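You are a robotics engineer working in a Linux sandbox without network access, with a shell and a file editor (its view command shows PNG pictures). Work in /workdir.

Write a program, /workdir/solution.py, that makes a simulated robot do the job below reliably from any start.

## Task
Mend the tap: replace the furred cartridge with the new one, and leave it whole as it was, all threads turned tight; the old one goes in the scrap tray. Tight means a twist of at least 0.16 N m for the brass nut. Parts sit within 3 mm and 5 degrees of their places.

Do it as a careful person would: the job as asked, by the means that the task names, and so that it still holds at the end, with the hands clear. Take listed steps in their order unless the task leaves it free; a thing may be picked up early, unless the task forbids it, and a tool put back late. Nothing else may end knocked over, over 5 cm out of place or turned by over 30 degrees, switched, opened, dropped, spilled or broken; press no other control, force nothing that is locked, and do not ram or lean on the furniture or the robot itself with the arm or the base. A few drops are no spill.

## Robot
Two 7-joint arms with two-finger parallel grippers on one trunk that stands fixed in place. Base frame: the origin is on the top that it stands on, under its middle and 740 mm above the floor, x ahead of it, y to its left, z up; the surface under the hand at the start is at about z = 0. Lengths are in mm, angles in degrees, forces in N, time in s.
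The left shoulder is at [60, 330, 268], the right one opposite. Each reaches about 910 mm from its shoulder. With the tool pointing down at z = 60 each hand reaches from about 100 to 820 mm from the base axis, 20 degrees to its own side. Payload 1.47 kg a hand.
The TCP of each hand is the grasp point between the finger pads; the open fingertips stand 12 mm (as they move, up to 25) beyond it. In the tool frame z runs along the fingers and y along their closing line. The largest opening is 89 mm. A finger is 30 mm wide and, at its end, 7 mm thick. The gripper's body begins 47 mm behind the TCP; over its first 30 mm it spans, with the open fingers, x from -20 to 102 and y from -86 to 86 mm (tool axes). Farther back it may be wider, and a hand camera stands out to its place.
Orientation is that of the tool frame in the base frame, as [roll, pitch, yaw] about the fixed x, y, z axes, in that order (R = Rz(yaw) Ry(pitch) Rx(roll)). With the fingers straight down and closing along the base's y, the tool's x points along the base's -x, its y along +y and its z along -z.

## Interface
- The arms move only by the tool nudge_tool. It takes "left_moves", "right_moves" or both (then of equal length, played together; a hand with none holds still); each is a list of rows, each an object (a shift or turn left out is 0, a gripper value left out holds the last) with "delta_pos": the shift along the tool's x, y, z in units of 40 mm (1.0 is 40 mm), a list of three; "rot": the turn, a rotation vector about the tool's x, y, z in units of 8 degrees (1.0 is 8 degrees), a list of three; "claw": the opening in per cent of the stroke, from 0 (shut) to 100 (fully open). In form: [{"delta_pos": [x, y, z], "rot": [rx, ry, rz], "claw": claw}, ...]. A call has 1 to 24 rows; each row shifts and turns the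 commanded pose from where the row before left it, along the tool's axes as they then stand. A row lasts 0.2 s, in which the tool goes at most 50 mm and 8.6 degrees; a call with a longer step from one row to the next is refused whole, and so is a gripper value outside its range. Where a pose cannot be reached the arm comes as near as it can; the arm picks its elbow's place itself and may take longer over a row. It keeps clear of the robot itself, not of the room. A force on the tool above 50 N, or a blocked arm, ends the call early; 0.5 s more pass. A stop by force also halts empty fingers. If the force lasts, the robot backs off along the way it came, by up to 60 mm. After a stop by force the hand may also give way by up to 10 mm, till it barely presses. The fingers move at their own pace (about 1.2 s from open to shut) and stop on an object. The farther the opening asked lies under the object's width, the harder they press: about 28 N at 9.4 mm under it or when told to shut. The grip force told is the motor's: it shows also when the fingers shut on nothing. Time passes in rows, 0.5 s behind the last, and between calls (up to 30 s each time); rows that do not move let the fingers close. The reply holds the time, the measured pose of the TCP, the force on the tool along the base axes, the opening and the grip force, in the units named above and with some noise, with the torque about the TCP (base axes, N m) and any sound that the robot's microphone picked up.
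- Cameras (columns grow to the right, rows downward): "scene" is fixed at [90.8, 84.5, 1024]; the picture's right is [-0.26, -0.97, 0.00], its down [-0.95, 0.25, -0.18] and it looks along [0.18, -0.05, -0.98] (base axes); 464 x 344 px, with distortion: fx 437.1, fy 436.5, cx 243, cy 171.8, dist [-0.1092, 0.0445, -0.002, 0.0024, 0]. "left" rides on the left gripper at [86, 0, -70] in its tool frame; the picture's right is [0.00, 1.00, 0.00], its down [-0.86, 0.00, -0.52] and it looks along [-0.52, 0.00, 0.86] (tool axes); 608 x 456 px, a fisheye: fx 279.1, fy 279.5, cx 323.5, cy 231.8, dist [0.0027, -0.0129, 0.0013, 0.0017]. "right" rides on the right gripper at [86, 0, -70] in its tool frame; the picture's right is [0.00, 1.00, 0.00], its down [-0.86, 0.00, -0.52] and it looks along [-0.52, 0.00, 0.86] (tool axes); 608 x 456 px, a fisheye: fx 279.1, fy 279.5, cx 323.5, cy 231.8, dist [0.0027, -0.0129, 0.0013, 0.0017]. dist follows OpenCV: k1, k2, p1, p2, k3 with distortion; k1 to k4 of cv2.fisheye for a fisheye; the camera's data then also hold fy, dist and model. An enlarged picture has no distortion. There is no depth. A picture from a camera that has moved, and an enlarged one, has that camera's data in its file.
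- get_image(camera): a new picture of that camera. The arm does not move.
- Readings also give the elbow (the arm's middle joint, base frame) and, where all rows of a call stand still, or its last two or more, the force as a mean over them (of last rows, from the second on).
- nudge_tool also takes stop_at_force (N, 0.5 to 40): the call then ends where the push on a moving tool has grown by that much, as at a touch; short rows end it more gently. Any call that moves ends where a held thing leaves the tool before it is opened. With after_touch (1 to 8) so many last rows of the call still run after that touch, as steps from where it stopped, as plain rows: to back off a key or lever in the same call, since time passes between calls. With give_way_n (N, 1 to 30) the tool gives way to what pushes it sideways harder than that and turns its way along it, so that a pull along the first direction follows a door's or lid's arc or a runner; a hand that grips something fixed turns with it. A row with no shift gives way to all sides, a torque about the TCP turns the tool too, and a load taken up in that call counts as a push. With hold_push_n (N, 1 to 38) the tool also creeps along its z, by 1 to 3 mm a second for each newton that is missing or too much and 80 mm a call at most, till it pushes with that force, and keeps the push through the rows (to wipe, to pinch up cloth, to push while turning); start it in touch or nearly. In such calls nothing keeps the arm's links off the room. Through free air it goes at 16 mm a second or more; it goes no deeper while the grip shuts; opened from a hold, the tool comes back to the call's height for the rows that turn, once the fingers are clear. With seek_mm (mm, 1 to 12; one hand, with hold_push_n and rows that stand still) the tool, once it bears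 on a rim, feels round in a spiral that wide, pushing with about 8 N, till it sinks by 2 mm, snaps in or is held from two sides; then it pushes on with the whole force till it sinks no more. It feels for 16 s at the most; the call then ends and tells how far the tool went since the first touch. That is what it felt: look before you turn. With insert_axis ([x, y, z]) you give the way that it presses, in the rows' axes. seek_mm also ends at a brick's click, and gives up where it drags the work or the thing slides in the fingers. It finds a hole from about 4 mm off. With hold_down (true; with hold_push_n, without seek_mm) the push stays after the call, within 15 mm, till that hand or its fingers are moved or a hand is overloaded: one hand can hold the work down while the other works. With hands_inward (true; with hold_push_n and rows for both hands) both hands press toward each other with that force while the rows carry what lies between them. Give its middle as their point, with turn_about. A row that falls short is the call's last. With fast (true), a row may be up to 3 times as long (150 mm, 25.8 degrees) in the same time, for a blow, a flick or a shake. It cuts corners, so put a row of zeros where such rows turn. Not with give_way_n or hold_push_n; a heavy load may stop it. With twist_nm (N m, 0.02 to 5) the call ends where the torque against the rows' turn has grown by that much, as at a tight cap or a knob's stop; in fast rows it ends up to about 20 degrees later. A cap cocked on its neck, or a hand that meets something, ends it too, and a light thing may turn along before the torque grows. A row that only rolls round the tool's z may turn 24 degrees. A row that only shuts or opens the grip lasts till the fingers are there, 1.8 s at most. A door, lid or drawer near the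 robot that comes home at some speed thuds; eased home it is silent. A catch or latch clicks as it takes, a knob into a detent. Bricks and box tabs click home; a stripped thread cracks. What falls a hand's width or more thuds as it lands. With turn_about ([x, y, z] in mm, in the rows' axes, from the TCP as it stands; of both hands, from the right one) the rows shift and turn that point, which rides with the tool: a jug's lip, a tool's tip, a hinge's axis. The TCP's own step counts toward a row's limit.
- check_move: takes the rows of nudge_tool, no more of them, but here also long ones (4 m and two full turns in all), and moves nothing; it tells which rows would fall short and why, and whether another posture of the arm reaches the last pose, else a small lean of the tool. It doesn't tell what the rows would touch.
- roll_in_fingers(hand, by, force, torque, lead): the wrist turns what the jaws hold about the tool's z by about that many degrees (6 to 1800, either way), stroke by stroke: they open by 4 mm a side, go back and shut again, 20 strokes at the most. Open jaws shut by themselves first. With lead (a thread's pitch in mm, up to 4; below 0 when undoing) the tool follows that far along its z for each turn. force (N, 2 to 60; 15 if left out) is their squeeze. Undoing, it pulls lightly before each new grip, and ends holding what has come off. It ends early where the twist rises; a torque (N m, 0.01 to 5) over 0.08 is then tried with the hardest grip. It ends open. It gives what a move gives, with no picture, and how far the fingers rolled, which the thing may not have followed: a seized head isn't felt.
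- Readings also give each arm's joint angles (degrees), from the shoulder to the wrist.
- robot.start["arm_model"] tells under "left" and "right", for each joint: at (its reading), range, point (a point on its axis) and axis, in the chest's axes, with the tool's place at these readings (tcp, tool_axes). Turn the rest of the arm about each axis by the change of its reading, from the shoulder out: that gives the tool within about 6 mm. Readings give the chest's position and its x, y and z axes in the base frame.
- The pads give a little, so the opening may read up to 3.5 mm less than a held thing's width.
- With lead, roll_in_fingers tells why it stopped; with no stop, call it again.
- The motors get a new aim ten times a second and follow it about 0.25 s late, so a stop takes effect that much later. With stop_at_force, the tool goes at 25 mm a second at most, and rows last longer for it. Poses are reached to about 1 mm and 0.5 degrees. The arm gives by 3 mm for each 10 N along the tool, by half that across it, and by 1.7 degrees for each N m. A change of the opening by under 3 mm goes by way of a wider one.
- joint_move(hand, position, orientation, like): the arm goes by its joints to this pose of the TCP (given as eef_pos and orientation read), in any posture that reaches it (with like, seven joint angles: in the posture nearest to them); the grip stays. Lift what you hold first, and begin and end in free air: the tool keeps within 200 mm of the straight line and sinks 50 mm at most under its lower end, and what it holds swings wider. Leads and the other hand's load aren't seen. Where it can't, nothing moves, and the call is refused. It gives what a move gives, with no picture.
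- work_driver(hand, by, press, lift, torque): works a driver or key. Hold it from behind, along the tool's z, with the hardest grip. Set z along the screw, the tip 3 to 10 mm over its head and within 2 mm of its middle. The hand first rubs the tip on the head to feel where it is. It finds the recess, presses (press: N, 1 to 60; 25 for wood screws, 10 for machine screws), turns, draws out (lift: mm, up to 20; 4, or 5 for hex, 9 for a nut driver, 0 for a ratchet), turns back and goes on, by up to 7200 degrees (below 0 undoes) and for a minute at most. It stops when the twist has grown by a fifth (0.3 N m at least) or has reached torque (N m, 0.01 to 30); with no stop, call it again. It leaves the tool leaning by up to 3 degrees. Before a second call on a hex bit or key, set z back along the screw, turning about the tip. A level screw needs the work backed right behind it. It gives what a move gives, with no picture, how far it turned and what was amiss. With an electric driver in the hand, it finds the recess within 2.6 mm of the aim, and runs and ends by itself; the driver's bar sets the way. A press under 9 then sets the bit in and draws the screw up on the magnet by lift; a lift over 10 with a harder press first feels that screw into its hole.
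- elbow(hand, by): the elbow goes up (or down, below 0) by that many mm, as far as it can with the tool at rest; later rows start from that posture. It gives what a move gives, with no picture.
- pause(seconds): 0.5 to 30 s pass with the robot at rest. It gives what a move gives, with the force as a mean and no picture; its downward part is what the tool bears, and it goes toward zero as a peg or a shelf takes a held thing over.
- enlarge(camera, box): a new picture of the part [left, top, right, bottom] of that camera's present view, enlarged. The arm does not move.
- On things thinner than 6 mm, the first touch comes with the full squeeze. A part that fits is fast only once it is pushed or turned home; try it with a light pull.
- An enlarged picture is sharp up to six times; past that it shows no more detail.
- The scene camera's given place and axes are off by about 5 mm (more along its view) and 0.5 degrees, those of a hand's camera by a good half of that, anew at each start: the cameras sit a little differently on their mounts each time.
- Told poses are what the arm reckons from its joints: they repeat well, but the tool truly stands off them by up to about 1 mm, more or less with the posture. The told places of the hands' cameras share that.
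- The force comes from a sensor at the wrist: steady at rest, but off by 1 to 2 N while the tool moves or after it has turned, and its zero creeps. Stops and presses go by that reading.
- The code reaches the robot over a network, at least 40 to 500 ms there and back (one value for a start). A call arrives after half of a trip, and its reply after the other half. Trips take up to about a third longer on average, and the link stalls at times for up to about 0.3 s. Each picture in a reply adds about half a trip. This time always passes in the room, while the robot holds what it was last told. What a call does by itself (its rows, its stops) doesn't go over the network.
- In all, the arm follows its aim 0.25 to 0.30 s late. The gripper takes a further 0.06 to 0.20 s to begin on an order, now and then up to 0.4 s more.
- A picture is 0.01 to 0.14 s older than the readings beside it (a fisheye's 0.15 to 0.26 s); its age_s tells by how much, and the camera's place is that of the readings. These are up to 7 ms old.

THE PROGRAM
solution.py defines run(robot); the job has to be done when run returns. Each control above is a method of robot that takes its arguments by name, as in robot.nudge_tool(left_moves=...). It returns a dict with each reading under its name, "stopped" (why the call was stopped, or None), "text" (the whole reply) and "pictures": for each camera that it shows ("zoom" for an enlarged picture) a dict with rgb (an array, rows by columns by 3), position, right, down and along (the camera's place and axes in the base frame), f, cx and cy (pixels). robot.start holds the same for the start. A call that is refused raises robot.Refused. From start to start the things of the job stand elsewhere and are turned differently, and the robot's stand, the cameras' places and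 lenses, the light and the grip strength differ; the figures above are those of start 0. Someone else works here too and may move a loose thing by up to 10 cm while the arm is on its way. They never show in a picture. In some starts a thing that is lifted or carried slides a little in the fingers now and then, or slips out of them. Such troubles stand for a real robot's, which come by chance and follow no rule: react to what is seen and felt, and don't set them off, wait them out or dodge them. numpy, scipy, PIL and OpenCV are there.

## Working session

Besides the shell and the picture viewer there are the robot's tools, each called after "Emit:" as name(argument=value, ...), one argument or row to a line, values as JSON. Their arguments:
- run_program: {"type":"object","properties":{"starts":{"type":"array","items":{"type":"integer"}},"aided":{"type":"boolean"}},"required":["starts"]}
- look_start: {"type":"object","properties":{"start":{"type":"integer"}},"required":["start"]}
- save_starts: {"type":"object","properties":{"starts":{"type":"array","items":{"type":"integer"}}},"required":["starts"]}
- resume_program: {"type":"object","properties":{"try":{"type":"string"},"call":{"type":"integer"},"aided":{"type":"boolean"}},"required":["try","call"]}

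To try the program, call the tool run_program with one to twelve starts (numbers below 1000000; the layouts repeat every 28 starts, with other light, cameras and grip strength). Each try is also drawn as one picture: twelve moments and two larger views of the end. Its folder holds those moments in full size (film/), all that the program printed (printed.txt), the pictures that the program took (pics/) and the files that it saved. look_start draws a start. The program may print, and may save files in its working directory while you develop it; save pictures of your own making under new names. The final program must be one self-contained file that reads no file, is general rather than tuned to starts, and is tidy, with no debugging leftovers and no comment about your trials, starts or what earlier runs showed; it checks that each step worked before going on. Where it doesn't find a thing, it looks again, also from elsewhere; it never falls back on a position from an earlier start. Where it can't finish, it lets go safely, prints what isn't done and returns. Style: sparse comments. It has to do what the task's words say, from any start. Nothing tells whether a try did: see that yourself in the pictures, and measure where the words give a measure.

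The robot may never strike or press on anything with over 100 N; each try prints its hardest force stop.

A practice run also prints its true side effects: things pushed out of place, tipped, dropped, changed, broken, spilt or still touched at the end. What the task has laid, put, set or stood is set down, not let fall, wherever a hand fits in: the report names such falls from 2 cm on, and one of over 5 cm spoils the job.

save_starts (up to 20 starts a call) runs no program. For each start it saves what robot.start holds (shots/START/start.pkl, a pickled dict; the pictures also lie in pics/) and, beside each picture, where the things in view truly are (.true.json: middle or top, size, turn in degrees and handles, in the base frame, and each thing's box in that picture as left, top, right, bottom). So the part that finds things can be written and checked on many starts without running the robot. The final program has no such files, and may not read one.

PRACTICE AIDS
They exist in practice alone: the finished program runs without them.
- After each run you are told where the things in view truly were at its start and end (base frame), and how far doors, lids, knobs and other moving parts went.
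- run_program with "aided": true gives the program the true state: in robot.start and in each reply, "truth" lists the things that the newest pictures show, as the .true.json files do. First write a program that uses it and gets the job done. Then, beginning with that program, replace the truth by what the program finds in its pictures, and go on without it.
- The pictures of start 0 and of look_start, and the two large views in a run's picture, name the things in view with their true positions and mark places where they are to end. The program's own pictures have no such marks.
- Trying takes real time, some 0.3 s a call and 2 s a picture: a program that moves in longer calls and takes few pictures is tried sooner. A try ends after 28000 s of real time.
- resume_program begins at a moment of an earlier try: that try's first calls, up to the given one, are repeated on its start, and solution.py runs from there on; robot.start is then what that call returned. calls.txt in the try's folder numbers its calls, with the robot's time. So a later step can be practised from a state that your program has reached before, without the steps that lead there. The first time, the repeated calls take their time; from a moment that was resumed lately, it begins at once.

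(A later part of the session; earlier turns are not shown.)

View /workdir/v/a.png

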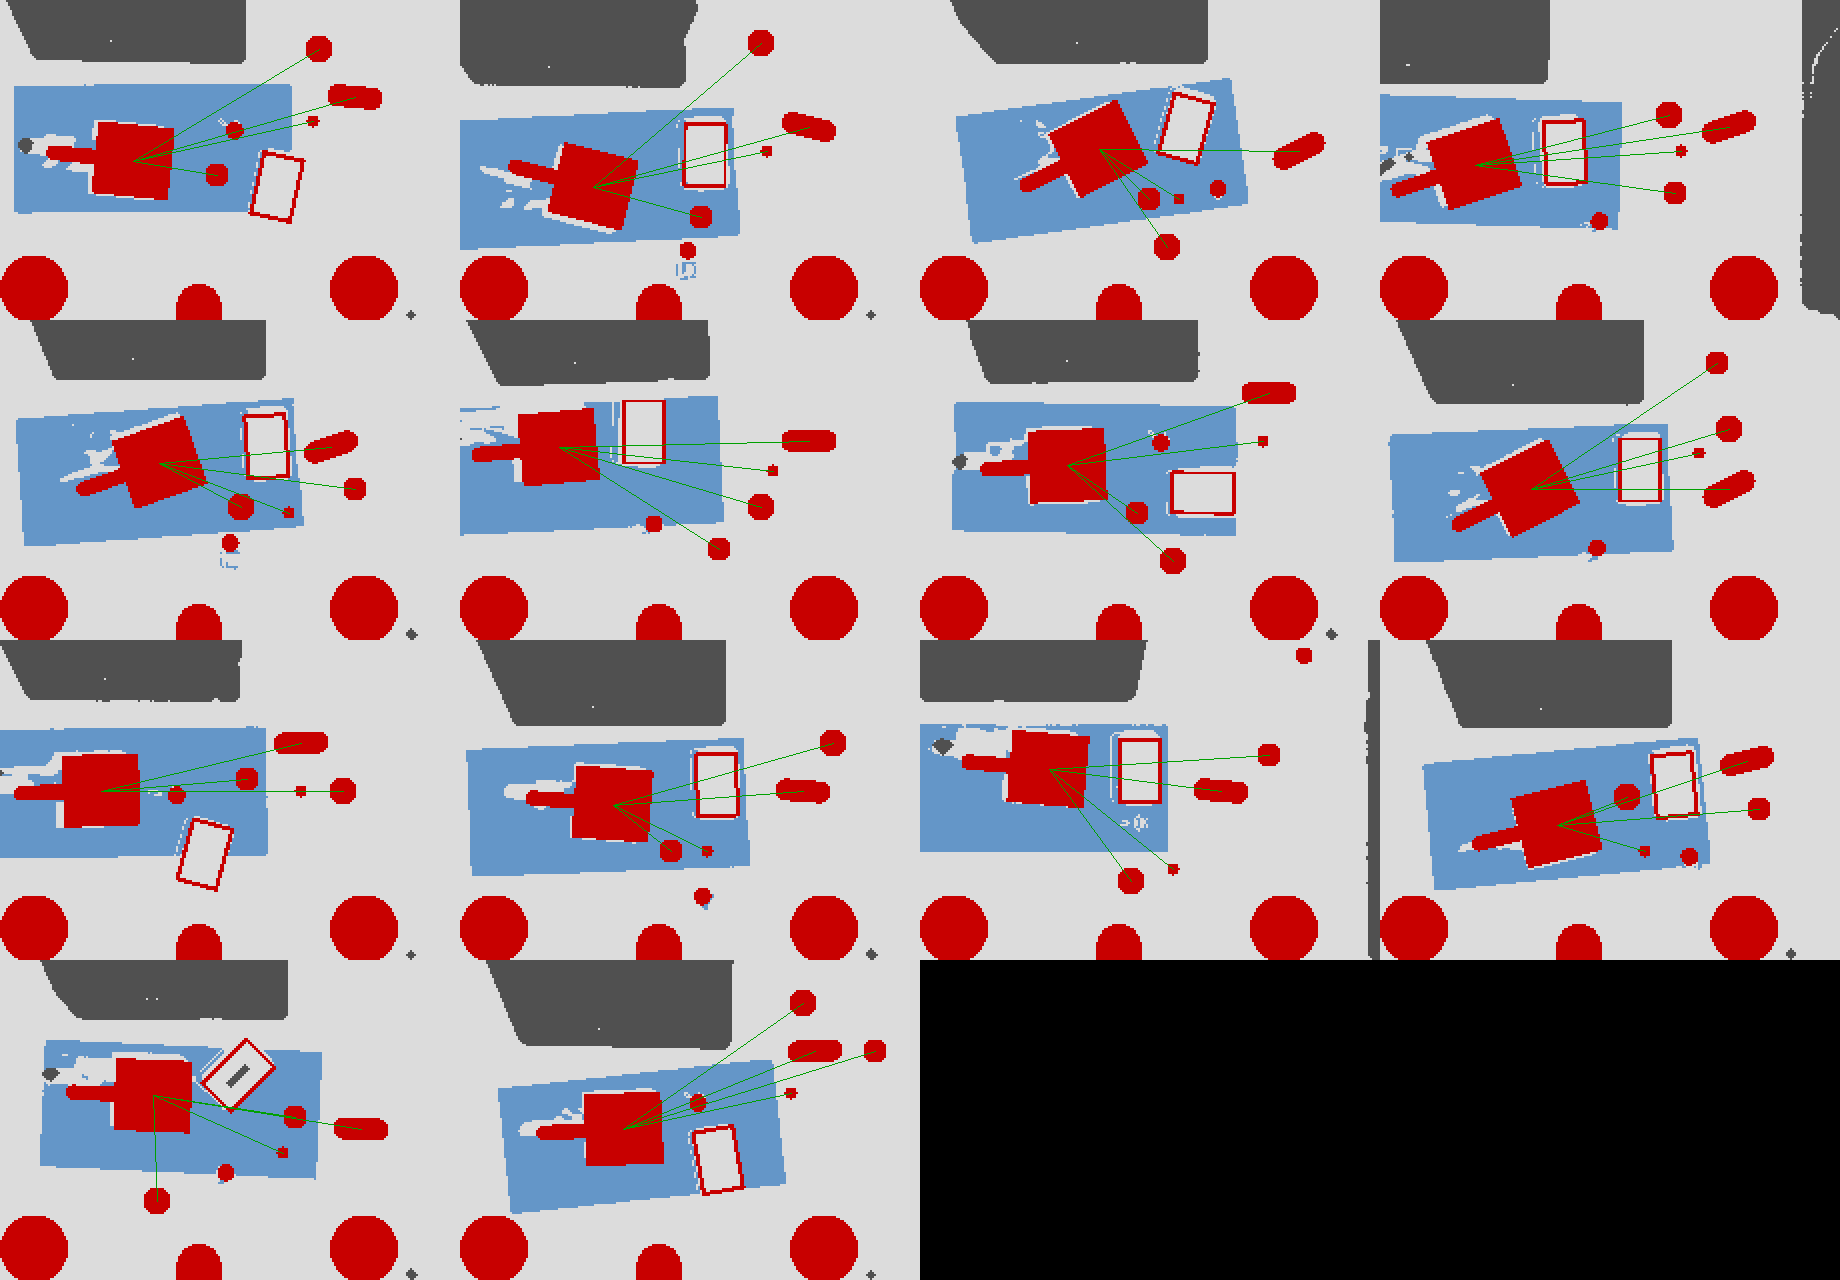

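```bash
cd /workdir && ls && wc -l src/*.py && cat build.sh && cat src/a_geom.py src/b_vision.py
```

```text
__pycache__
build.sh
data.py
dev.py
e1.py
e2.py
e3.py
e4.py
ed.py
exp.py
final.py
last.sh
lib.py
mont.py
old_final.py
pics
rows.pkl
runs
shapes_tmp.py
shots
show.sh
solution.py
src
src_017
src_018
src_021
src_025
src_028
src_028b
src_029
start0
stat1.py
t1.py
t10.py
t11.py
t12.py
t13.py
t14.py
t15.py
t16.py
t17.py
t18.py
t19.py
t2.py
t20.py
t21.py
t22.py
t23.py
t2b.py
t3.py
t4.py
t5.py
t6.py
t7.py
t8.py
t9.py
v
   92 src/a_geom.py
  208 src/aided.py
  442 src/b_vision.py
  121 src/c_hand.py
  136 src/d_bench.py
  718 src/e_job.py
   24 src/x_hand.py
   24 src/x_probe.py
   18 src/x_reach.py
    8 src/x_room.py
   19 src/x_survey.py
   78 src/z_dev.py
   20 src/z_drop.py
   30 src/z_flip.py
   17 src/z_lever.py
 1955 total
cd /workdir; cat src/a_geom.py src/b_vision.py src/c_hand.py src/d_bench.py src/e_job.py > final.py
cp final.py solution.py
for f in "$@"; do cat src/$f >> solution.py; done
python3 -m pyflakes solution.py 2>/dev/null | head; python3 -c "import solution" && wc -l solution.py
"""Replace the cartridge of a mixer tap, with the right hand and its camera."""
from contextlib import suppress
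from dataclasses import dataclass, replace
from functools import cached_property, partial
from itertools import product

import cv2
import numpy as np
from scipy import ndimage
from scipy.optimize import least_squares
from scipy.spatial.distance import cdist
from scipy.spatial.transform import Rotation

X, Y, UP = np.eye(3)
FLAT = X + Y


def turn(vector):
    return Rotation.from_rotvec(np.array(vector, float), degrees=True).as_matrix()


def turn_of(rot):
    return Rotation.from_matrix(rot).as_rotvec(degrees=True)


def unit(v):
    return v / (np.linalg.norm(v, axis=-1, keepdims=True) + 1e-12)


def wrap(angle):
    return (angle + 180) % 360 - 180


def heading(v):
    return float(np.degrees(np.arctan2(v[1], v[0])))


def toward(yaw):
    return np.array([np.cos(np.radians(yaw)), np.sin(np.radians(yaw)), 0])


def down(yaw):
    """Fingers straight down, with the hand camera on the side that yaw names."""
    return turn(UP * yaw) @ np.diag([1., -1, -1])


@dataclass(frozen=True, eq=False)
class Pose:
    pos: np.ndarray
    rot: np.ndarray

    def __call__(self, points):
        return np.asarray(points, float) @ self.rot.T + self.pos

    def __matmul__(self, other):
        return Pose(self(other.pos), self.rot @ other.rot)

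    def inverse(self):
        return Pose(-self.pos @ self.rot, self.rot.T)

    def shifted(self, by):
        return Pose(self.pos + by, self.rot)

    def at(self, height):
        return Pose(self.pos * FLAT + UP * height, self.rot)

    def near(self, other, mm, degrees):
        return np.linalg.norm(self.pos - other.pos) < mm and np.linalg.norm(turn_of(self.rot.T @ other.rot)) < degrees

    @property
    def yaw(self):
        return heading(self.rot[:, 0])

    @property
    def lean(self):
        return float(np.degrees(np.arccos(np.clip(self.rot[2, 2], -1, 1))))

    def turned(self, by, point):
        """Turned by that rotation vector about a point of its own."""
        rot = turn(by) @ self.rot
        return Pose(self(point) - rot @ point, rot)


def upright(pos, yaw=0.):
    return Pose(np.array(pos, float), turn(UP * yaw))


def pitched(angle):
    """A turn of the tool about the closing line of its pads."""
    return Pose(12 * UP, turn(angle * Y)) @ upright(-12 * UP)


@dataclass(frozen=True, eq=False)
class Shape:
    """A turned body: its outer profile, sharp rims and bore as (radius, height), in mm."""
    profile: tuple
    rims: tuple
    bore: tuple = ((-1, 0),)
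    lines: tuple = ()
    bar: tuple = ((0, 0, 0), (0, 0, 0))

    @property
    def radius(self):
        return max(r for r, _ in self.profile)

    @property
    def height(self):
        return self.profile[-1][1]

    def hides(self, points):
        r, z = np.hypot(points[..., 0], points[..., 1]), points[..., 2]
        inner, outer = (np.interp(z, *np.array(wall).T[::-1]) for wall in (self.bore, self.profile))
        solid = (r > inner + .15) & (r < outer - .15) & (z > .1) & (z < self.height - .1)
        return solid | ((points > self.bar[0]) & (points < self.bar[1])).all(-1)

    def edges(self, eye):
        points, tangents = [], []
        for r, z in self.rims:
            a = np.linspace(0, 2 * np.pi, int(24 + 1.5 * r), endpoint=False)
            points.append(np.c_[r * np.cos(a), r * np.sin(a), np.full_like(a, z)])
            tangents.append(np.c_[-np.sin(a), np.cos(a), 0 * a])
        lines = list(self.lines)
        for (r, z0), (r1, z1) in zip(self.profile, self.profile[1:]):
            if r == r1 and z1 - z0 > 6 and np.hypot(*eye[:2]) > 1.2 * r:
                for sign in (-1, 1):
                    side = r * toward(heading(eye) + sign * np.degrees(np.arccos(r / np.hypot(*eye[:2]))))
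                    lines.append((side + UP * (z0 + 1), side + UP * (z1 - 1)))
        for a, b in np.array(lines, float).reshape(-1, 2, 3):
            n = int(np.linalg.norm(b - a) / 3.5) + 2
            points.append(np.linspace(a, b, n))
            tangents.append(np.tile(unit(b - a), (n, 1)))
        return np.vstack(points), np.vstack(tangents)


def visible_edges(stack, eye):
    """Edge points and tangents of (shape, height) pairs on one axis, seen from eye."""
    found = [(shape.edges(eye - UP * z), z) for shape, z in stack]
    points = np.vstack([p + UP * z for (p, _), z in found])
    tangents = np.vstack([t for (_, t), _ in found])
    rays = points[:, None] + unit(eye - points)[:, None] * np.geomspace(.6, 110, 28)[:, None]
    hidden = np.any([shape.hides(rays - UP * z).any(1) for shape, z in stack], 0)
    return points[~hidden], tangents[~hidden]


@dataclass(frozen=True, eq=False)
class Fit:
    pose: Pose
    match: float


def best(fits):
    return max(fits, key=lambda fit: fit.match)


class Sight:
    """The fitting of shapes to the edges in one picture, or in several at once."""

    def __init__(self, views):
        self.views = views
        self.slack = 1 if len(views) == 1 else 2

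    def scan(self, stack, pose, reach, step):
        """Best of the shifts on a grid; reach gives three half-widths as vectors."""
        steps = [np.linspace(-1, 1, 2 * int(np.ceil(np.linalg.norm(r) / step)) + 1) for r in reach]
        shifts = np.stack(np.meshgrid(*steps), -1).reshape(-1, 3) @ np.array(reach)
        scores = np.mean([view.shift_scores(stack, pose, shifts, step) for view in self.views], 0)
        return Fit(pose.shifted(shifts[scores.argmax()]), float(scores.max()))

    def score(self, stack, pose):
        return Fit(pose, float(np.mean([view.match(stack, pose, self.slack) for view in self.views])))

    def refine(self, stack, pose, play, frame=np.eye(3), reach=1.5):
        """Least-squares fit; play gives the likely shifts (mm) and turns (degrees) in frame."""
        play, total = np.array(play, float), np.zeros(6)
        pivot = UP * (stack[-1][1] + stack[-1][0].height / 2)
        scale = self.views[0].pixels_per_mm(pose(pivot))

        def moved(pose, by):
            rot = turn(frame @ by[3:]) @ pose.rot
            return Pose(pose(pivot) + frame @ by[:3] - rot @ pivot, rot)

        for window in self.slack * np.geomspace(max(reach * scale, 2.5), 2, 6):
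            nudged = [moved(pose, .01 * e) for e in np.eye(6)]
            gaps, worth, slopes = map(np.concatenate, zip(*(view.misfit(stack, pose, nudged, window) for view in self.views)))
            slopes, step = slopes * 100 * play, np.zeros(6)
            for _ in range(5):
                weights = worth / (1 + ((gaps - slopes @ step) / (.3 * window)) ** 2) ** 2 / (.5 * window) ** 2
                step = np.linalg.solve(slopes.T @ (slopes * weights[:, None]) + np.eye(6), slopes.T @ (gaps * weights) - total)
            total += step
            pose = moved(pose, step * play)
        return self.score(stack, pose)

    def fit(self, stack, pose, play, frame=np.eye(3)):
        """Scan twice the play round pose, then refine."""
        reach = 2 * np.array(play[:3], float)
        step = max(reach.max() / 10, .7)
        while True:
            pose = self.scan(stack, pose, (frame * reach).T, step).pose
            if step < 1:
                return self.refine(stack, pose, play, frame)
            reach, step = np.minimum(reach, 2.5 * step), max(step / 2, .7)

    def best_fit(self, stack, guesses, play):
        """Scan round every guess, in depth only with several pictures, and fit from the most promising."""
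        reach, step = 2 * np.diag([*play[:2], play[2] * (len(self.views) > 1)]), self.slack * max(play[0] / 4, 1.5)
        scans = sorted((self.scan(stack, pose, reach, step) for pose in guesses), key=lambda fit: -fit.match)
        close = np.minimum(play, [3, 3, 4, 5, 5, 5])
        return best(self.fit(stack, scan.pose, close) for scan in scans[:3 * self.slack + len(scans) // 150])

    def jiggle(self, part, poses, shift=8):
        """Fit a part that may be tipped a little from the poses, any way."""
        tipped = [pose.turned(by, part.middle) for pose in poses for by in product((-12, -6, 0, 6, 12), repeat=3)]
        return self.best_fit(part.stack, tipped, (shift, shift, 5, 4, 4, 4))

    def measure(self, part, pose, play, frame=np.eye(3)):
        """Fit a part; one with a handle is also swung about its axis."""
        fit = self.fit(part.stack, pose, play, frame)
        if part.shape.lines:
            yaws = np.r_[-12:12:.5, 12:348:3] if fit.match < .45 else np.r_[-6:6:.4]
            fit = best(self.score(part.stack, fit.pose @ upright(0 * X, yaw)) for yaw in yaws)
            fit = self.refine(part.stack, fit.pose, np.minimum(play, 2), frame, reach=1)
        return fit


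class View(Sight):
    """One picture and its camera."""
    BINS = 12

    def __init__(self, picture, mount_error):
        super().__init__([self])
        self.data, self.rgb = picture, np.asarray(picture['rgb'])
        self.told = Pose(np.array(picture['position'], float),
                         np.array([picture['right'], picture['down'], picture['along']], float).T)
        self.remount(mount_error)
        self.focal = np.array([picture['f'], picture.get('fy') or picture['f']])
        self.centre = np.array([picture['cx'], picture['cy']])
        self.fisheye = picture.get('model') == 'fisheye'
        self.spread_maps = {}

    def remount(self, error):
        self.camera = self.told @ Pose(np.array(error[:3]), turn(error[3:]))

    def lens_angle(self, t):
        k = self.data['dist']
        return t * (1 + t ** 2 * (k[0] + t ** 2 * (k[1] + t ** 2 * (k[2] + t ** 2 * k[3]))))

    def project(self, points):
        p = (points - self.camera.pos) @ self.camera.rot
        if self.fisheye:
            r = np.hypot(p[..., 0], p[..., 1]) + 1e-9
            scale = self.lens_angle(np.arctan2(r, p[..., 2])) / r
        else:
            scale = 1 / np.maximum(p[..., 2], 1)
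        return p[..., :2] * scale[..., None] * self.focal + self.centre

    @staticmethod
    def sample(image, pixels):
        return ndimage.map_coordinates(image, [pixels[..., 1], pixels[..., 0]], order=1)

    def inside(self, pixels, margin=3):
        return ((pixels > margin) & (pixels < np.array(self.rgb.shape[1::-1]) - margin - 1)).all(-1)

    def colours(self, points):
        """Log red/green, log blue/green, log green and log red at points; NaN outside the picture."""
        logs = np.log(cv2.GaussianBlur(self.rgb.astype(np.float32), (0, 0), .8) + 8)
        pixels = self.project(points)
        red, green, blue = (self.sample(logs[..., k], pixels) for k in range(3))
        return np.where(self.inside(pixels)[..., None], np.stack([red - green, blue - green, green, red], -1), np.nan)

    @cached_property
    def tensor(self):
        image = np.sqrt(self.rgb.astype(np.float32) / 255)
        grey = image.mean(2, keepdims=True)
        image = cv2.GaussianBlur(grey + 1.7 * (image - grey), (0, 0), .7 if self.fisheye else 1.2)
        gx, gy = (cv2.Sobel(image, cv2.CV_32F, dx, 1 - dx, scale=1 / 8) for dx in (1, 0))
        return [(a * b).mean(2) for a, b in ((gx, gx), (gx, gy), (gy, gy))]

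    @staticmethod
    def strength(xx, xy, yy, nx, ny):
        across = xx * nx * nx + 2 * xy * nx * ny + yy * ny * ny
        return np.sqrt(np.maximum(across - 5 * (xx + yy - across), 0))

    @cached_property
    def direction_maps(self):
        maps = []
        for a in np.arange(self.BINS) * np.pi / self.BINS:
            s = self.strength(*self.tensor, float(np.cos(a)), float(np.sin(a)))
            maps.append(s * s / (s * s + .012 ** 2))
        return maps

    def spread(self, reach):
        if reach not in self.spread_maps:
            kernel = cv2.getStructuringElement(cv2.MORPH_ELLIPSE, (2 * reach + 1,) * 2)
            self.spread_maps[reach] = np.pad([cv2.dilate(m, kernel) for m in self.direction_maps], ((0, 0), (1, 1), (1, 1)))
        return self.spread_maps[reach]

    def outline(self, stack, pose):
        points, tangents = visible_edges(stack, pose.inverse()(self.camera.pos))
        pixels = self.project(pose(points))
        along = unit(self.project(pose(points + .1 * tangents)) - pixels)
        return points, pixels, np.c_[-along[:, 1], along[:, 0]]

    def pixels_per_mm(self, point):
        return np.linalg.norm(self.project(point + self.camera.rot[:, 0]) - self.project(point))

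    @staticmethod
    def shares(pixels, scale):
        """Weights under which edges that crowd together in the picture count as one."""
        weights = 1 / np.exp(-cdist(pixels, pixels, 'sqeuclidean') / (2.5 * scale) ** 2).sum(1)
        return weights / weights.sum()

    def shift_scores(self, stack, pose, shifts, step):
        points, pixels, normals = self.outline(stack, pose)
        scale = self.pixels_per_mm(pose(points.mean(0)))
        keep = np.searchsorted(np.cumsum(self.shares(pixels, scale)), (np.arange(120) + .5) / 120)
        bins = np.rint(np.arctan2(normals[keep, 1], normals[keep, 0]) * self.BINS / np.pi).astype(int) % self.BINS
        points = pose(points[keep])
        maps = self.spread(int(np.clip(round(.45 * step * scale), 0, 10)))
        scores = []
        for chunk in np.array_split(shifts, len(shifts) // 4000 + 1):
            pixels = np.rint(self.project(points + chunk[:, None])).astype(int) + 1
            u, v = np.clip(pixels[..., 0], 0, maps.shape[2] - 1), np.clip(pixels[..., 1], 0, maps.shape[1] - 1)
            scores.append(maps[bins, v, u].mean(1))
        return np.concatenate(scores)

    def nearest_edges(self, pixels, normals, reach):
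        offsets = np.arange(-reach - 1, reach + 1.1, .5)
        probes = pixels[:, None] + normals[:, None] * offsets[:, None]
        s = self.strength(*(self.sample(t, probes) for t in self.tensor), normals[:, :1], normals[:, 1:])
        a, b, c = s[:, :-2], s[:, 1:-1], s[:, 2:]
        worth = (b >= a) * (b > c) * b * b / (b * b + .008 ** 2) * self.inside(pixels)[:, None]
        rows, best = np.arange(len(s)), (worth * np.exp(-(offsets[1:-1] / reach) ** 2)).argmax(1)
        a, b, c = a[rows, best], b[rows, best], c[rows, best]
        return offsets[best + 1] + .25 * (a - c) / np.minimum(a - 2 * b + c, -1e-9), worth[rows, best]

    def misfit(self, stack, pose, nudged, window):
        """Gaps from the outline to the nearest edges, their worth, and how the outline moves to each nudged pose."""
        points, pixels, normals = self.outline(stack, pose)
        moves = np.array([((self.project(other(points)) - pixels) * normals).sum(1) for other in nudged]).T
        return *self.nearest_edges(pixels, normals, window), moves

    def match(self, stack, pose, slack):
        points, pixels, normals = self.outline(stack, pose)
        gaps, worth = self.nearest_edges(pixels, normals, 2 * slack)
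        scale = self.pixels_per_mm(pose(points.mean(0)))
        return self.shares(pixels, scale) @ (worth * np.exp(-(gaps / slack / max(1., .2 * scale)) ** 2))


def overhang(opening):
    """How far the fingertips stand beyond the TCP."""
    return float(np.interp(opening, [0, 10, 24, 35, 44, 54, 70, 89], [24.6, 25.3, 25.3, 24.9, 23.8, 22.4, 18.8, 12.2]))


@dataclass(frozen=True, eq=False)
class Part:
    name: str
    shape: Shape
    seat: float  # height of its foot on the tap
    entry: float  # height of its foot where the fit becomes close
    hold: float  # fingertips above its foot
    tint: str

    @property
    def stack(self):
        return [(self.shape, 0)]

    @property
    def width(self):
        return 2 * self.shape.radius

    @property
    def opening(self):
        return self.width + 16

    @property
    def middle(self):
        return np.array([max(self.shape.bar[1][0] - self.shape.radius, 0), 0, self.shape.height]) / 2

    @property
    def core(self):
        """The middle of its thick body."""
        return UP * min(self.middle[2], 22)

    @property
    def extent(self):
        return float(np.hypot(self.shape.radius + self.middle[0], self.middle[2]))

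    @cached_property
    def corners(self):
        rings = [r * toward(a) + UP * z for r, z in self.shape.profile for a in range(0, 360, 45)]
        return np.array([*rings, *product(*zip(*self.shape.bar))])

    @property
    def squat(self):
        return self.shape.height < self.width

    @property
    def grip(self):
        """The tool's pose in the part's frame, when it is held from above."""
        return Pose(UP * (self.hold + overhang(self.width)), down(0))

    def span(self, pose, tool):
        """Its width along the closing line of the fingers."""
        return self.shape.height if abs(tool.rot[:, 1] @ pose.rot[:, 2]) > .7 else self.width

    def top(self, pose):
        return pose(self.corners)[:, 2].max()

    def flipped(self, pose):
        return pose @ Pose(UP * self.shape.height, turn(180 * X))

    def quarters(self, pose):
        """0 when upright, odd on its side, 2 upside down."""
        return round(pose.lean / 90)

    def attitude(self, quarters, slope=0):
        return turn((90 * quarters + slope) * Y)

    def rest(self, quarters, slope=0):
        """Its pose on a level surface, with its middle over the origin."""
        pose = Pose(0 * X, self.attitude(quarters, slope))
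        return pose.shifted(-pose(self.middle) * FLAT - UP * pose(self.corners)[:, 2].min())

    def rests(self, sloping):
        """The poses in which it may come to lie, on the level or else propped on something."""
        if sloping:
            ways = product([self.rest(0, slope) for slope in (22, 45, 68, 112, *(135, 158) * self.squat)], range(0, 360, 12))
        else:
            ways = [(self.rest(0), 0), (self.rest(2 * self.squat), 0), *product([self.rest(1)], range(0, 360, 8))]
        return [upright(0 * X, yaw) @ rest for rest, yaw in ways]

    def lookalikes(self, pose):
        """The turns in which it may lie, if one picture shows it in that pose."""
        return [rest.rot for rest in self.rests(False) + self.rests(True)]

    def levelled(self, pose, yaw):
        """The level pose nearest to pose; yaw serves where the part shows no direction."""
        quarters = self.quarters(pose)
        rot = turn(UP * (heading(pose.rot[:, 2]) if quarters == 1 else yaw)) @ self.attitude(quarters)
        return Pose(pose(self.core) - rot @ self.core, rot)

    def slant(self, pose):
        """The rotation vector from the level pose to pose."""
        axis = np.cross(self.levelled(pose, 0).rot[:, 2], pose.rot[:, 2])
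        return unit(axis) * np.degrees(np.arcsin(np.linalg.norm(axis)))

    def slopes(self, pose):
        return np.linalg.norm(self.slant(pose)) > 7

    def tilt(self, pose):
        """The motion from the level pose to pose, unless that is slight."""
        return upright(0 * X).turned(self.slant(pose) * self.slopes(pose), pose(self.core))

    def grips(self, pose, yaws):
        """Tool poses that grip it in the level pose, each with how awkward it is."""
        if self.quarters(pose) != 1:
            foot = pose(self.middle) - UP * self.middle[2]
            return [(upright(foot, yaw) @ self.grip, abs(wrap(yaw - yaws[0])) / 20) for yaw in yaws]
        along, radius = heading(pose.rot[:, 2]), self.shape.radius
        across = pose(self.core) + UP * (overhang(self.width) - min(radius - 2.5, 14))
        by_ends = pose(self.middle) + UP * (overhang(self.shape.height) + radius - 20)
        grips = [(Pose(across, down(along + yaw)), yaw / 20) for yaw in (0, 180)]
        return grips + [(Pose(by_ends, down(along + yaw)), 35) for yaw in (90, -90) if self.squat]


class Lever(Part):
    """A hub with a handle along x; it lies on its side, or upside down, when rolled about that."""

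    def by_handle(self, pose, tool):
        return pose.inverse()(tool(15 * UP))[0] > 30

    def span(self, pose, tool):
        return 18 if self.by_handle(pose, tool) else super().span(pose, tool)

    def quarters(self, pose):
        return round(np.degrees(np.arctan2(pose.rot[2, 1], pose.rot[2, 2])) / 90) % 4

    def attitude(self, quarters, slope=0):
        return turn(slope * Y) @ turn(90 * quarters * X)

    def rests(self, sloping):
        ways = [*product(range(4), (-45, -30, -15, 10, 27)), *product((.4, 1.6, 2.4, 3.6), [0])] if sloping else ((0, 0), (2, 0))
        return [upright(0 * X, yaw) @ rest for rest in [self.rest(*way) for way in ways] for yaw in range(0, 360, 8)]

    def lookalikes(self, pose):
        ways = product((-6, 0, 6), np.arange(0, 4, .25), range(-50, 35, 10))
        return [turn(UP * (pose.yaw + yaw)) @ self.attitude(quarters, slope) for yaw, quarters, slope in ways]

    def levelled(self, pose, yaw):
        rot = turn(UP * pose.yaw) @ self.attitude(self.quarters(pose))
        return Pose(pose(self.core) - rot @ self.core, rot)

    def slant(self, pose):
        return turn_of(pose.rot @ self.levelled(pose, 0).rot.T)

    def grips(self, pose, yaws):
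        quarters, hub = self.quarters(pose), pose(self.core)
        if quarters % 2:
            return [(Pose(hub + UP * (overhang(20) + z), down(pose.yaw + 180)), cost) for z, cost in ((-10, 0), (12, 30))]
        holds = [(hub + UP * (self.grip.pos[2] - 10), 0)]
        holds += [(pose(self.core + x * X) + UP * (overhang(18) - 7), x) for x in (50, 60, 72)]
        return [(Pose(tcp, down(pose.yaw + 90 * quarters + yaw)), cost + yaw / 5) for tcp, cost in holds for yaw in (0, 180)]


CARTRIDGE = Shape(((16.3, 0), (17.5, 1.2), (17.5, 38.7), (16.4, 40), (12, 40.01), (12, 52.4), (10.5, 54), (5, 54.01),
                   (5, 82.8), (3.8, 84)),
                  ((17.5, 1.2), (17.5, 9.8), (17.5, 38.7), (12, 40), (12, 52.4), (5, 54), (5, 82.8), (3.8, 84)))
HANDLE = (*(((24, side * y, z), (88, side * y, z)) for y, z in ((7.8, 16.8), (9, 15.6), (9, 12.2), (7.8, 11)) for side in (-1, 1)),
          *(((90, -7, z), (90, 7, z)) for z in (12.2, 15.6)))
OLD = Part('furred cartridge', CARTRIDGE, 117, 135, 23, 'brown')
NEW = replace(OLD, name='new cartridge', tint='blue')
NUT = Part('nut', Shape(((23.75, 0), (23.75, 32), (22.75, 33)),
                        ((21.1, 1), (22, 0), (23.75, 0), (23.75, 32), (22.75, 33), (12.6, 33)),
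                        ((22, 0), (21.1, 1), (21.1, 25), (12.6, 29.5))), 127.4, 141, 13, 'yellow')
SHROUD = Part('shroud', Shape(((27, 0), (27, 39), (25, 43), (20, 46)),
                              ((24.3, 1), (25.5, 0), (27, 0), (27, 39), (25, 43), (20, 46), (12.8, 46)),
                              ((25.5, 0), (24.3, 1), (24.3, 36), (12.8, 42))), 123, 160, 20, 'chrome')
LEVER = Lever('lever', Shape(((22, 0), (22, 17), (19, 20)), ((7, 0), (22, 0), (22, 17), (19, 20), (5.4, 20)),
                             ((7, 0), (5.4, 2)), HANDLE, ((21, -8.7, 11.3), (89.7, 8.7, 16.5))), 170.8, 201, 2, 'chrome')
CAP = Part('cap', Shape(((12, 0), (12, 12), (10, 14)), ((5.2, 1.4), (6.6, 0), (12, 0), (12, 12), (10, 14)),
                        ((6.6, 0), (5.2, 1.4), (5.2, 11), (-1, 11.1))), 191, 201, 2.5, 'red')
NECK = (Shape(((27, 0), (27, 63), (20.2, 63.01), (20.2, 75)), ((27, 63), (17.9, 73.8), (19.1, 75), (20.2, 75)),
              ((17.9, 0),)), 60)
STEM = (Shape(((5, 0), (5, 8.8), (3.8, 10)), ((5, 8.8), (3.8, 10))), 191)
HEAD = [(replace(part.shape, lines=()), part.seat) for part in (SHROUD, LEVER, CAP)]
PLATE_TOP, BOARD_TOP, TRAY_FLOOR = 45.5, 8., 4.
PLATE = (Shape(((27, 0), (27.1, 120)), (), lines=tuple(
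    line for s in (-1, 1) for line in (((-67, 70 * s, 0), (67, 70 * s, 0)), ((75 * s, -62, 0), (75 * s, 62, 0))))), PLATE_TOP)


def stack_of(parts):
    return [(part.shape, part.seat) for part in parts]
```

```bash
cd /workdir && cat src/c_hand.py
```

```text
class Failed(Exception):
    """A step cannot be finished."""


class Retry(Exception):
    """The part is not where it should be; it has to be found and taken again."""


class Hand:
    """Moves in base coordinates, tracking the commanded pose to which the rows are relative."""

    def __init__(self, robot, side):
        self.robot, self.side = robot, side
        self.loaded = self.snapped = False
        self.mount_error = np.zeros(6)
        self.read(robot.start)
        self.aim, self.trust = self.pose, 1
        self.lens = View(robot.start['pictures'][side], self.mount_error)
        self.mount = self.pose.inverse() @ self.lens.told

    def read(self, reply):
        def value(key):
            return np.array(reply[f'{self.side}_{key}'], float)

        self.pose = Pose(value('eef_pos'), Rotation.from_euler('xyz', value('orientation'), degrees=True).as_matrix())
        self.force, self.moment = value('contact_force'), value('moment')
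        self.width, self.joints = float(value('width')), value('joint angles')
        self.wrist = self.joints[6]
        self.snapped |= 'snap' in reply['text']

    def play(self, rows, **options):
        """Returns whether the rows were stopped early."""
        for i in range(0, len(rows), 24):
            reply = self.robot.nudge_tool(**{f'{self.side}_moves': rows[i:i + 24]}, **options)
            self.read(reply)
            stopped = bool(reply['stopped']) or 'out of reach' in reply['text']
            if stopped:
                self.aim, self.trust = self.pose, 0
                break
        if self.loaded and (self.width < 4 or 'left the' in str(reply['stopped'])):
            self.loaded = False
            raise Retry('it slipped out of the fingers')
        return stopped

    def spin(self, start, goal):
        """The turn from start to goal, the way round that suits the wrist's range."""
        spin = turn_of(start.rot.T @ goal.rot)
        if abs(spin[2]) > 60 and abs(self.wrist + spin[2]) > 180:
            spin *= 1 - 360 / np.linalg.norm(spin)
        return spin

    def leg(self, goal, step, eased):
        """Rows for the straight way to goal, which becomes the commanded pose."""
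        shift, spin = goal.pos - self.aim.pos, self.spin(self.aim, goal)
        count = max(np.linalg.norm(shift) / step, np.linalg.norm(spin) / 8, 1e-6)
        tail = [.4, .15, .04] if eased and count > .3 else []
        body = max(count - sum(tail), 0)
        parts = np.array([body / np.ceil(body) for _ in range(int(np.ceil(body)))] + tail)
        rows, rot = [], self.aim.rot
        for part in parts / parts.sum():
            rows.append({'delta_pos': (rot.T @ shift * part / 40).tolist(), 'rot': (spin * part / 8).tolist()})
            rot = rot @ turn(spin * part)
        self.aim = goal
        return rows

    def move(self, goal, via=(), step=40, opening=None, settle=0, free=True, **options):
        """Returns whether it was stopped; free says that the move ends touching nothing."""
        legs = [self.leg(pose, step, False) for pose in via] + [self.leg(goal, step, step > 6)]
        if opening is not None:
            legs[1 if via else 0][0]['claw'] = min(100, opening / .89)
        stopped = self.play(sum(legs, []) + [{'delta_pos': [0, 0, 0]}] * settle, **options)
        if free and not stopped:
            self.trust = min(self.trust + 1, 4)
            self.aim = Pose(goal.pos + (self.pose.pos - goal.pos) / self.trust,
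                            goal.rot @ turn(turn_of(goal.rot.T @ self.pose.rot) / self.trust))
        return stopped

    def swing(self, goal, posture):
        """Go by the joints, into the posture nearest to the given one."""
        angles = Rotation.from_matrix(goal.rot).as_euler('xyz', degrees=True)
        self.read(self.robot.joint_move(hand=self.side, position=goal.pos.tolist(), orientation=angles.tolist(),
                                        like=[float(angle) for angle in posture]))
        self.aim, self.trust = self.pose, 1

    def rise(self, height, **options):
        return self.move(self.aim.shifted(UP * height), **options)

    def roll(self, angle, rise=0., step=22, **options):
        """Turn about the tool's axis; above 0 is clockwise from above."""
        count = max(1, int(np.ceil(abs(angle) / step)))
        self.aim = self.aim @ Pose(-UP * rise, turn(UP * angle))
        return self.play([{'rot': [0, 0, angle / count / 8], 'delta_pos': [0, 0, -rise / count / 40]}] * count, **options)

    def reaches(self, poses):
        rows = [{'delta_pos': (a.rot.T @ (b.pos - a.pos) / 40).tolist(), 'rot': (turn_of(a.rot.T @ b.rot) / 8).tolist()}
                for a, b in zip([self.aim, *poses], poses)]
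        rows[0]['rot'] = (self.spin(self.aim, poses[0]) / 8).tolist()
        return 'fall short' not in self.robot.check_move(**{f'{self.side}_moves': rows})['text']

    def open(self, opening):
        self.loaded = False
        self.play([{'claw': min(100, opening / .89)}])

    def shut(self, width):
        self.play([{'claw': 0}])
        if not width - 4 < self.width < width + 2.5:
            raise Retry('the fingers did not close on it')
        self.loaded = True

    def picture(self):
        return View(self.robot.get_image(camera=self.side)['pictures'][self.side], self.mount_error)

    def zoom(self, point, radius):
        local = (self.pose @ self.mount).inverse()(point)
        size = np.array(self.lens.rgb.shape[1::-1])
        half = np.clip(self.lens.focal[0] * np.arctan(radius / np.linalg.norm(local)), 40, 190)
        middle = np.clip(self.lens.project(self.lens.told(local)), half, size - half)
        box = [int(v) for v in (*(middle - half), *(middle + half))]
        return View(self.robot.enlarge(camera=self.side, box=box)['pictures']['zoom'], self.mount_error)
```

```bash
cd /workdir && cat src/d_bench.py
```

```text
@dataclass(frozen=True, eq=False)
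class Block:
    """An obstacle: a rounded rectangle that reaches up to top."""
    pose: Pose
    half: tuple
    radius: float
    top: float

    def distance(self, points):
        x, y = (np.abs(points @ axis - self.pose.pos @ axis) - half for axis, half in zip(self.pose.rot.T, self.half))
        return np.sqrt(np.maximum(x, 0) ** 2 + np.maximum(y, 0) ** 2) + np.minimum(np.maximum(x, y), 0) - self.radius


def fingers(opening):
    half = opening / 2
    tips = [(x, s * y, overhang(opening)) for x in range(-15, 16, 6) for y in (half, half + 5, half + 10) for s in (-1, 1)]
    return np.array(tips + [(x, s * y, z) for x in (-20, 20) for y, z in ((half + 40, -15), (86, -47)) for s in (-1, 1)])


def hull(opening):
    """Points on the outside of the hand and wrist, in the tool frame."""
    body = [(x, y, -47) for x in (-25, 20, 65, 105) for y in (-45, 0, 45)]
    wrist = [55 * toward(a) - UP * z for z in (120, 190, 260) for a in range(0, 360, 60)]
    return np.vstack([fingers(opening), body, wrist])


def pinch_alike(tool, other):
    return np.linalg.norm(tool(15 * UP) - other(15 * UP)) < 16 and abs(tool.rot[:, 1] @ other.rot[:, 1]) > .9


class Bench:
    """A map of the table, seen from above: its colours and where it is bare."""
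    CELL = 4.
    CORNER = np.array([0., -600, 0])
    SIZE = (190, 280)
    CLIPPED = np.log(250)

    def __init__(self, views):
        self.views = views
        i, j = np.indices(self.SIZE)
        self.cells = self.CORNER + self.CELL * np.stack([i, j, 0 * i], -1)
        colours = np.array([view.colours(self.cells) for view in views])
        warmth = colours[..., 0] - colours[..., 1]
        self.board, self.wood = (np.median(colours[np.abs(warmth - np.nanpercentile(warmth, share)) < .15, :2], 0)
                                 for share in (4, 70))
        self.wood[0] = np.median(colours[(np.abs(colours[..., 1] - self.wood[1]) < .08) & (colours[..., 3] < self.CLIPPED), 0])
        self.level = np.full(self.SIZE, np.nan)
        for view in views:
            level = self.bare(view)
            self.level = np.where(np.isfinite(level), level, self.level)

    def index(self, points):
        cell = np.rint((points - self.CORNER) / self.CELL).astype(int)
        return tuple(np.clip(cell[..., k], 0, self.SIZE[k] - 1) for k in range(2))

    def tones(self, view, points):
        """Warmth (board 0, wood 1), yellowness (red below 0) and log brightness against the bench."""
        colours = view.colours(points)
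        # Brightly lit wood overflows the red channel and would pass for yellow.
        glare = (colours[..., 3] > self.CLIPPED) & (np.abs(colours[..., 1] - self.wood[1] - .04) < .17)
        colours[glare, 0] = self.wood[0]
        span, chroma = self.wood - self.board, colours[..., :2] - self.board
        warmth = chroma @ span / (span @ span)
        plain = colours[..., 2][(np.abs(warmth - 1) < .25) | (np.abs(warmth) < .15)]
        return warmth, chroma @ unit(span[::-1] * [1, -1]), colours[..., 2] - (np.median(plain) if plain.size else 0)

    def bare(self, view):
        """Height of the bare table or board in each cell, NaN where the view shows something else."""
        warmth, yellow, _ = self.tones(view, self.cells + UP * BOARD_TOP / 2)
        plain = np.abs(yellow) < .12
        return np.select([plain & (np.abs(warmth - 1.02) < .34), plain & (np.abs(warmth) < .16)], [0, BOARD_TOP], np.nan)

    def tinted(self, view, tint, height):
        warmth, yellow, light = self.tones(view, self.cells + UP * height)
        return {'red': yellow < -.25,
                'yellow': (yellow > .12) & (warmth > .8),
                'blue': np.clip(-5 * np.nan_to_num(warmth) - .4, 0, 1),
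                'chrome': (np.abs(warmth - .42) < .2) & (light > -.5),
                'brown': (warmth > .65) & (light < -.4)}[tint]

    def distance(self, point):
        return np.linalg.norm((self.cells - point) * FLAT, axis=-1)

    def changed(self, view, height):
        """Where the view differs from the survey's picture from the same place; None without such a picture."""
        for before in self.views:
            if before.told.near(view.told, 6, 2):
                change = view.colours(self.cells + UP * height) - before.colours(self.cells + UP * height)
                change -= np.nanmedian(change, (0, 1))
                return ndimage.binary_opening((np.hypot(change[..., 0], change[..., 1]) > .15) | (np.abs(change[..., 2]) > .4))
        return None

    def foreign(self, view, height):
        """Where the view shows neither table nor board nor tray."""
        warmth, yellow, light = self.tones(view, self.cells + UP * height)
        return (np.abs(warmth - .45) < .25) | (yellow < -.15) | ((light < -.6) & (warmth > .2) & (yellow < .12))

    def spots(self, marks, odds=1.):
        """Places where the marks are densest, the likeliest first."""
        density = ndimage.gaussian_filter(1. * marks, 12 / self.CELL)
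        peaks = (density == ndimage.maximum_filter(density, 11)) & (density > .02)
        return self.cells[peaks][np.argsort(-(density * odds)[peaks])]

    def tray(self, view):
        """Pose of the yellow patch that has the tray's size, long side along x."""
        patches = ndimage.binary_fill_holes(ndimage.binary_closing(self.tinted(view, 'yellow', 30), iterations=2))
        labels, count = ndimage.label(ndimage.binary_opening(patches, iterations=2))
        for label in range(1, count + 1):
            (x, y), sides, angle = cv2.minAreaRect(self.cells[labels == label][:, :2].astype(np.float32))
            if np.abs(np.sort(sides) - [84, 128]).max() < 18:
                return upright([x, y, self.support([x, y, 0], 50)], angle if sides[0] > sides[1] else angle + 90)
        return None

    def support(self, point, radius):
        """Height of what a thing of that radius would stand on at point."""
        near = self.level[self.distance(point) < radius + 30]
        return BOARD_TOP if (near == BOARD_TOP).sum() > (near == 0).sum() else 0.

    def flat_room(self):
        """Distance from each cell to the edge of the table, the board or a thing."""
        return self.CELL * sum(ndimage.distance_transform_edt(ndimage.median_filter(self.level == z, 3)) for z in (0, BOARD_TOP))

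    def mark_unknown(self, blocks):
        """Whatever is neither bare nor one of the known blocks counts as tall."""
        known = np.isfinite(self.level) | np.any([block.distance(self.cells) < 30 for block in blocks], 0)
        self.unknown_room = self.CELL * ndimage.distance_transform_edt(~ndimage.binary_opening(~known, iterations=2))

    def room(self, points, blocks):
        """Least sideways gap between each set of points and anything that stands as high."""
        gaps = np.where(points[..., 2] < 280, self.unknown_room[self.index(points)] + .15 * points[..., 2] - 15, 99)
        for block in blocks:
            low = (points[..., 2] < block.top + 8)
            gaps[low] = np.minimum(gaps[low], block.distance(points[low]))
        return gaps.min(-1)
```

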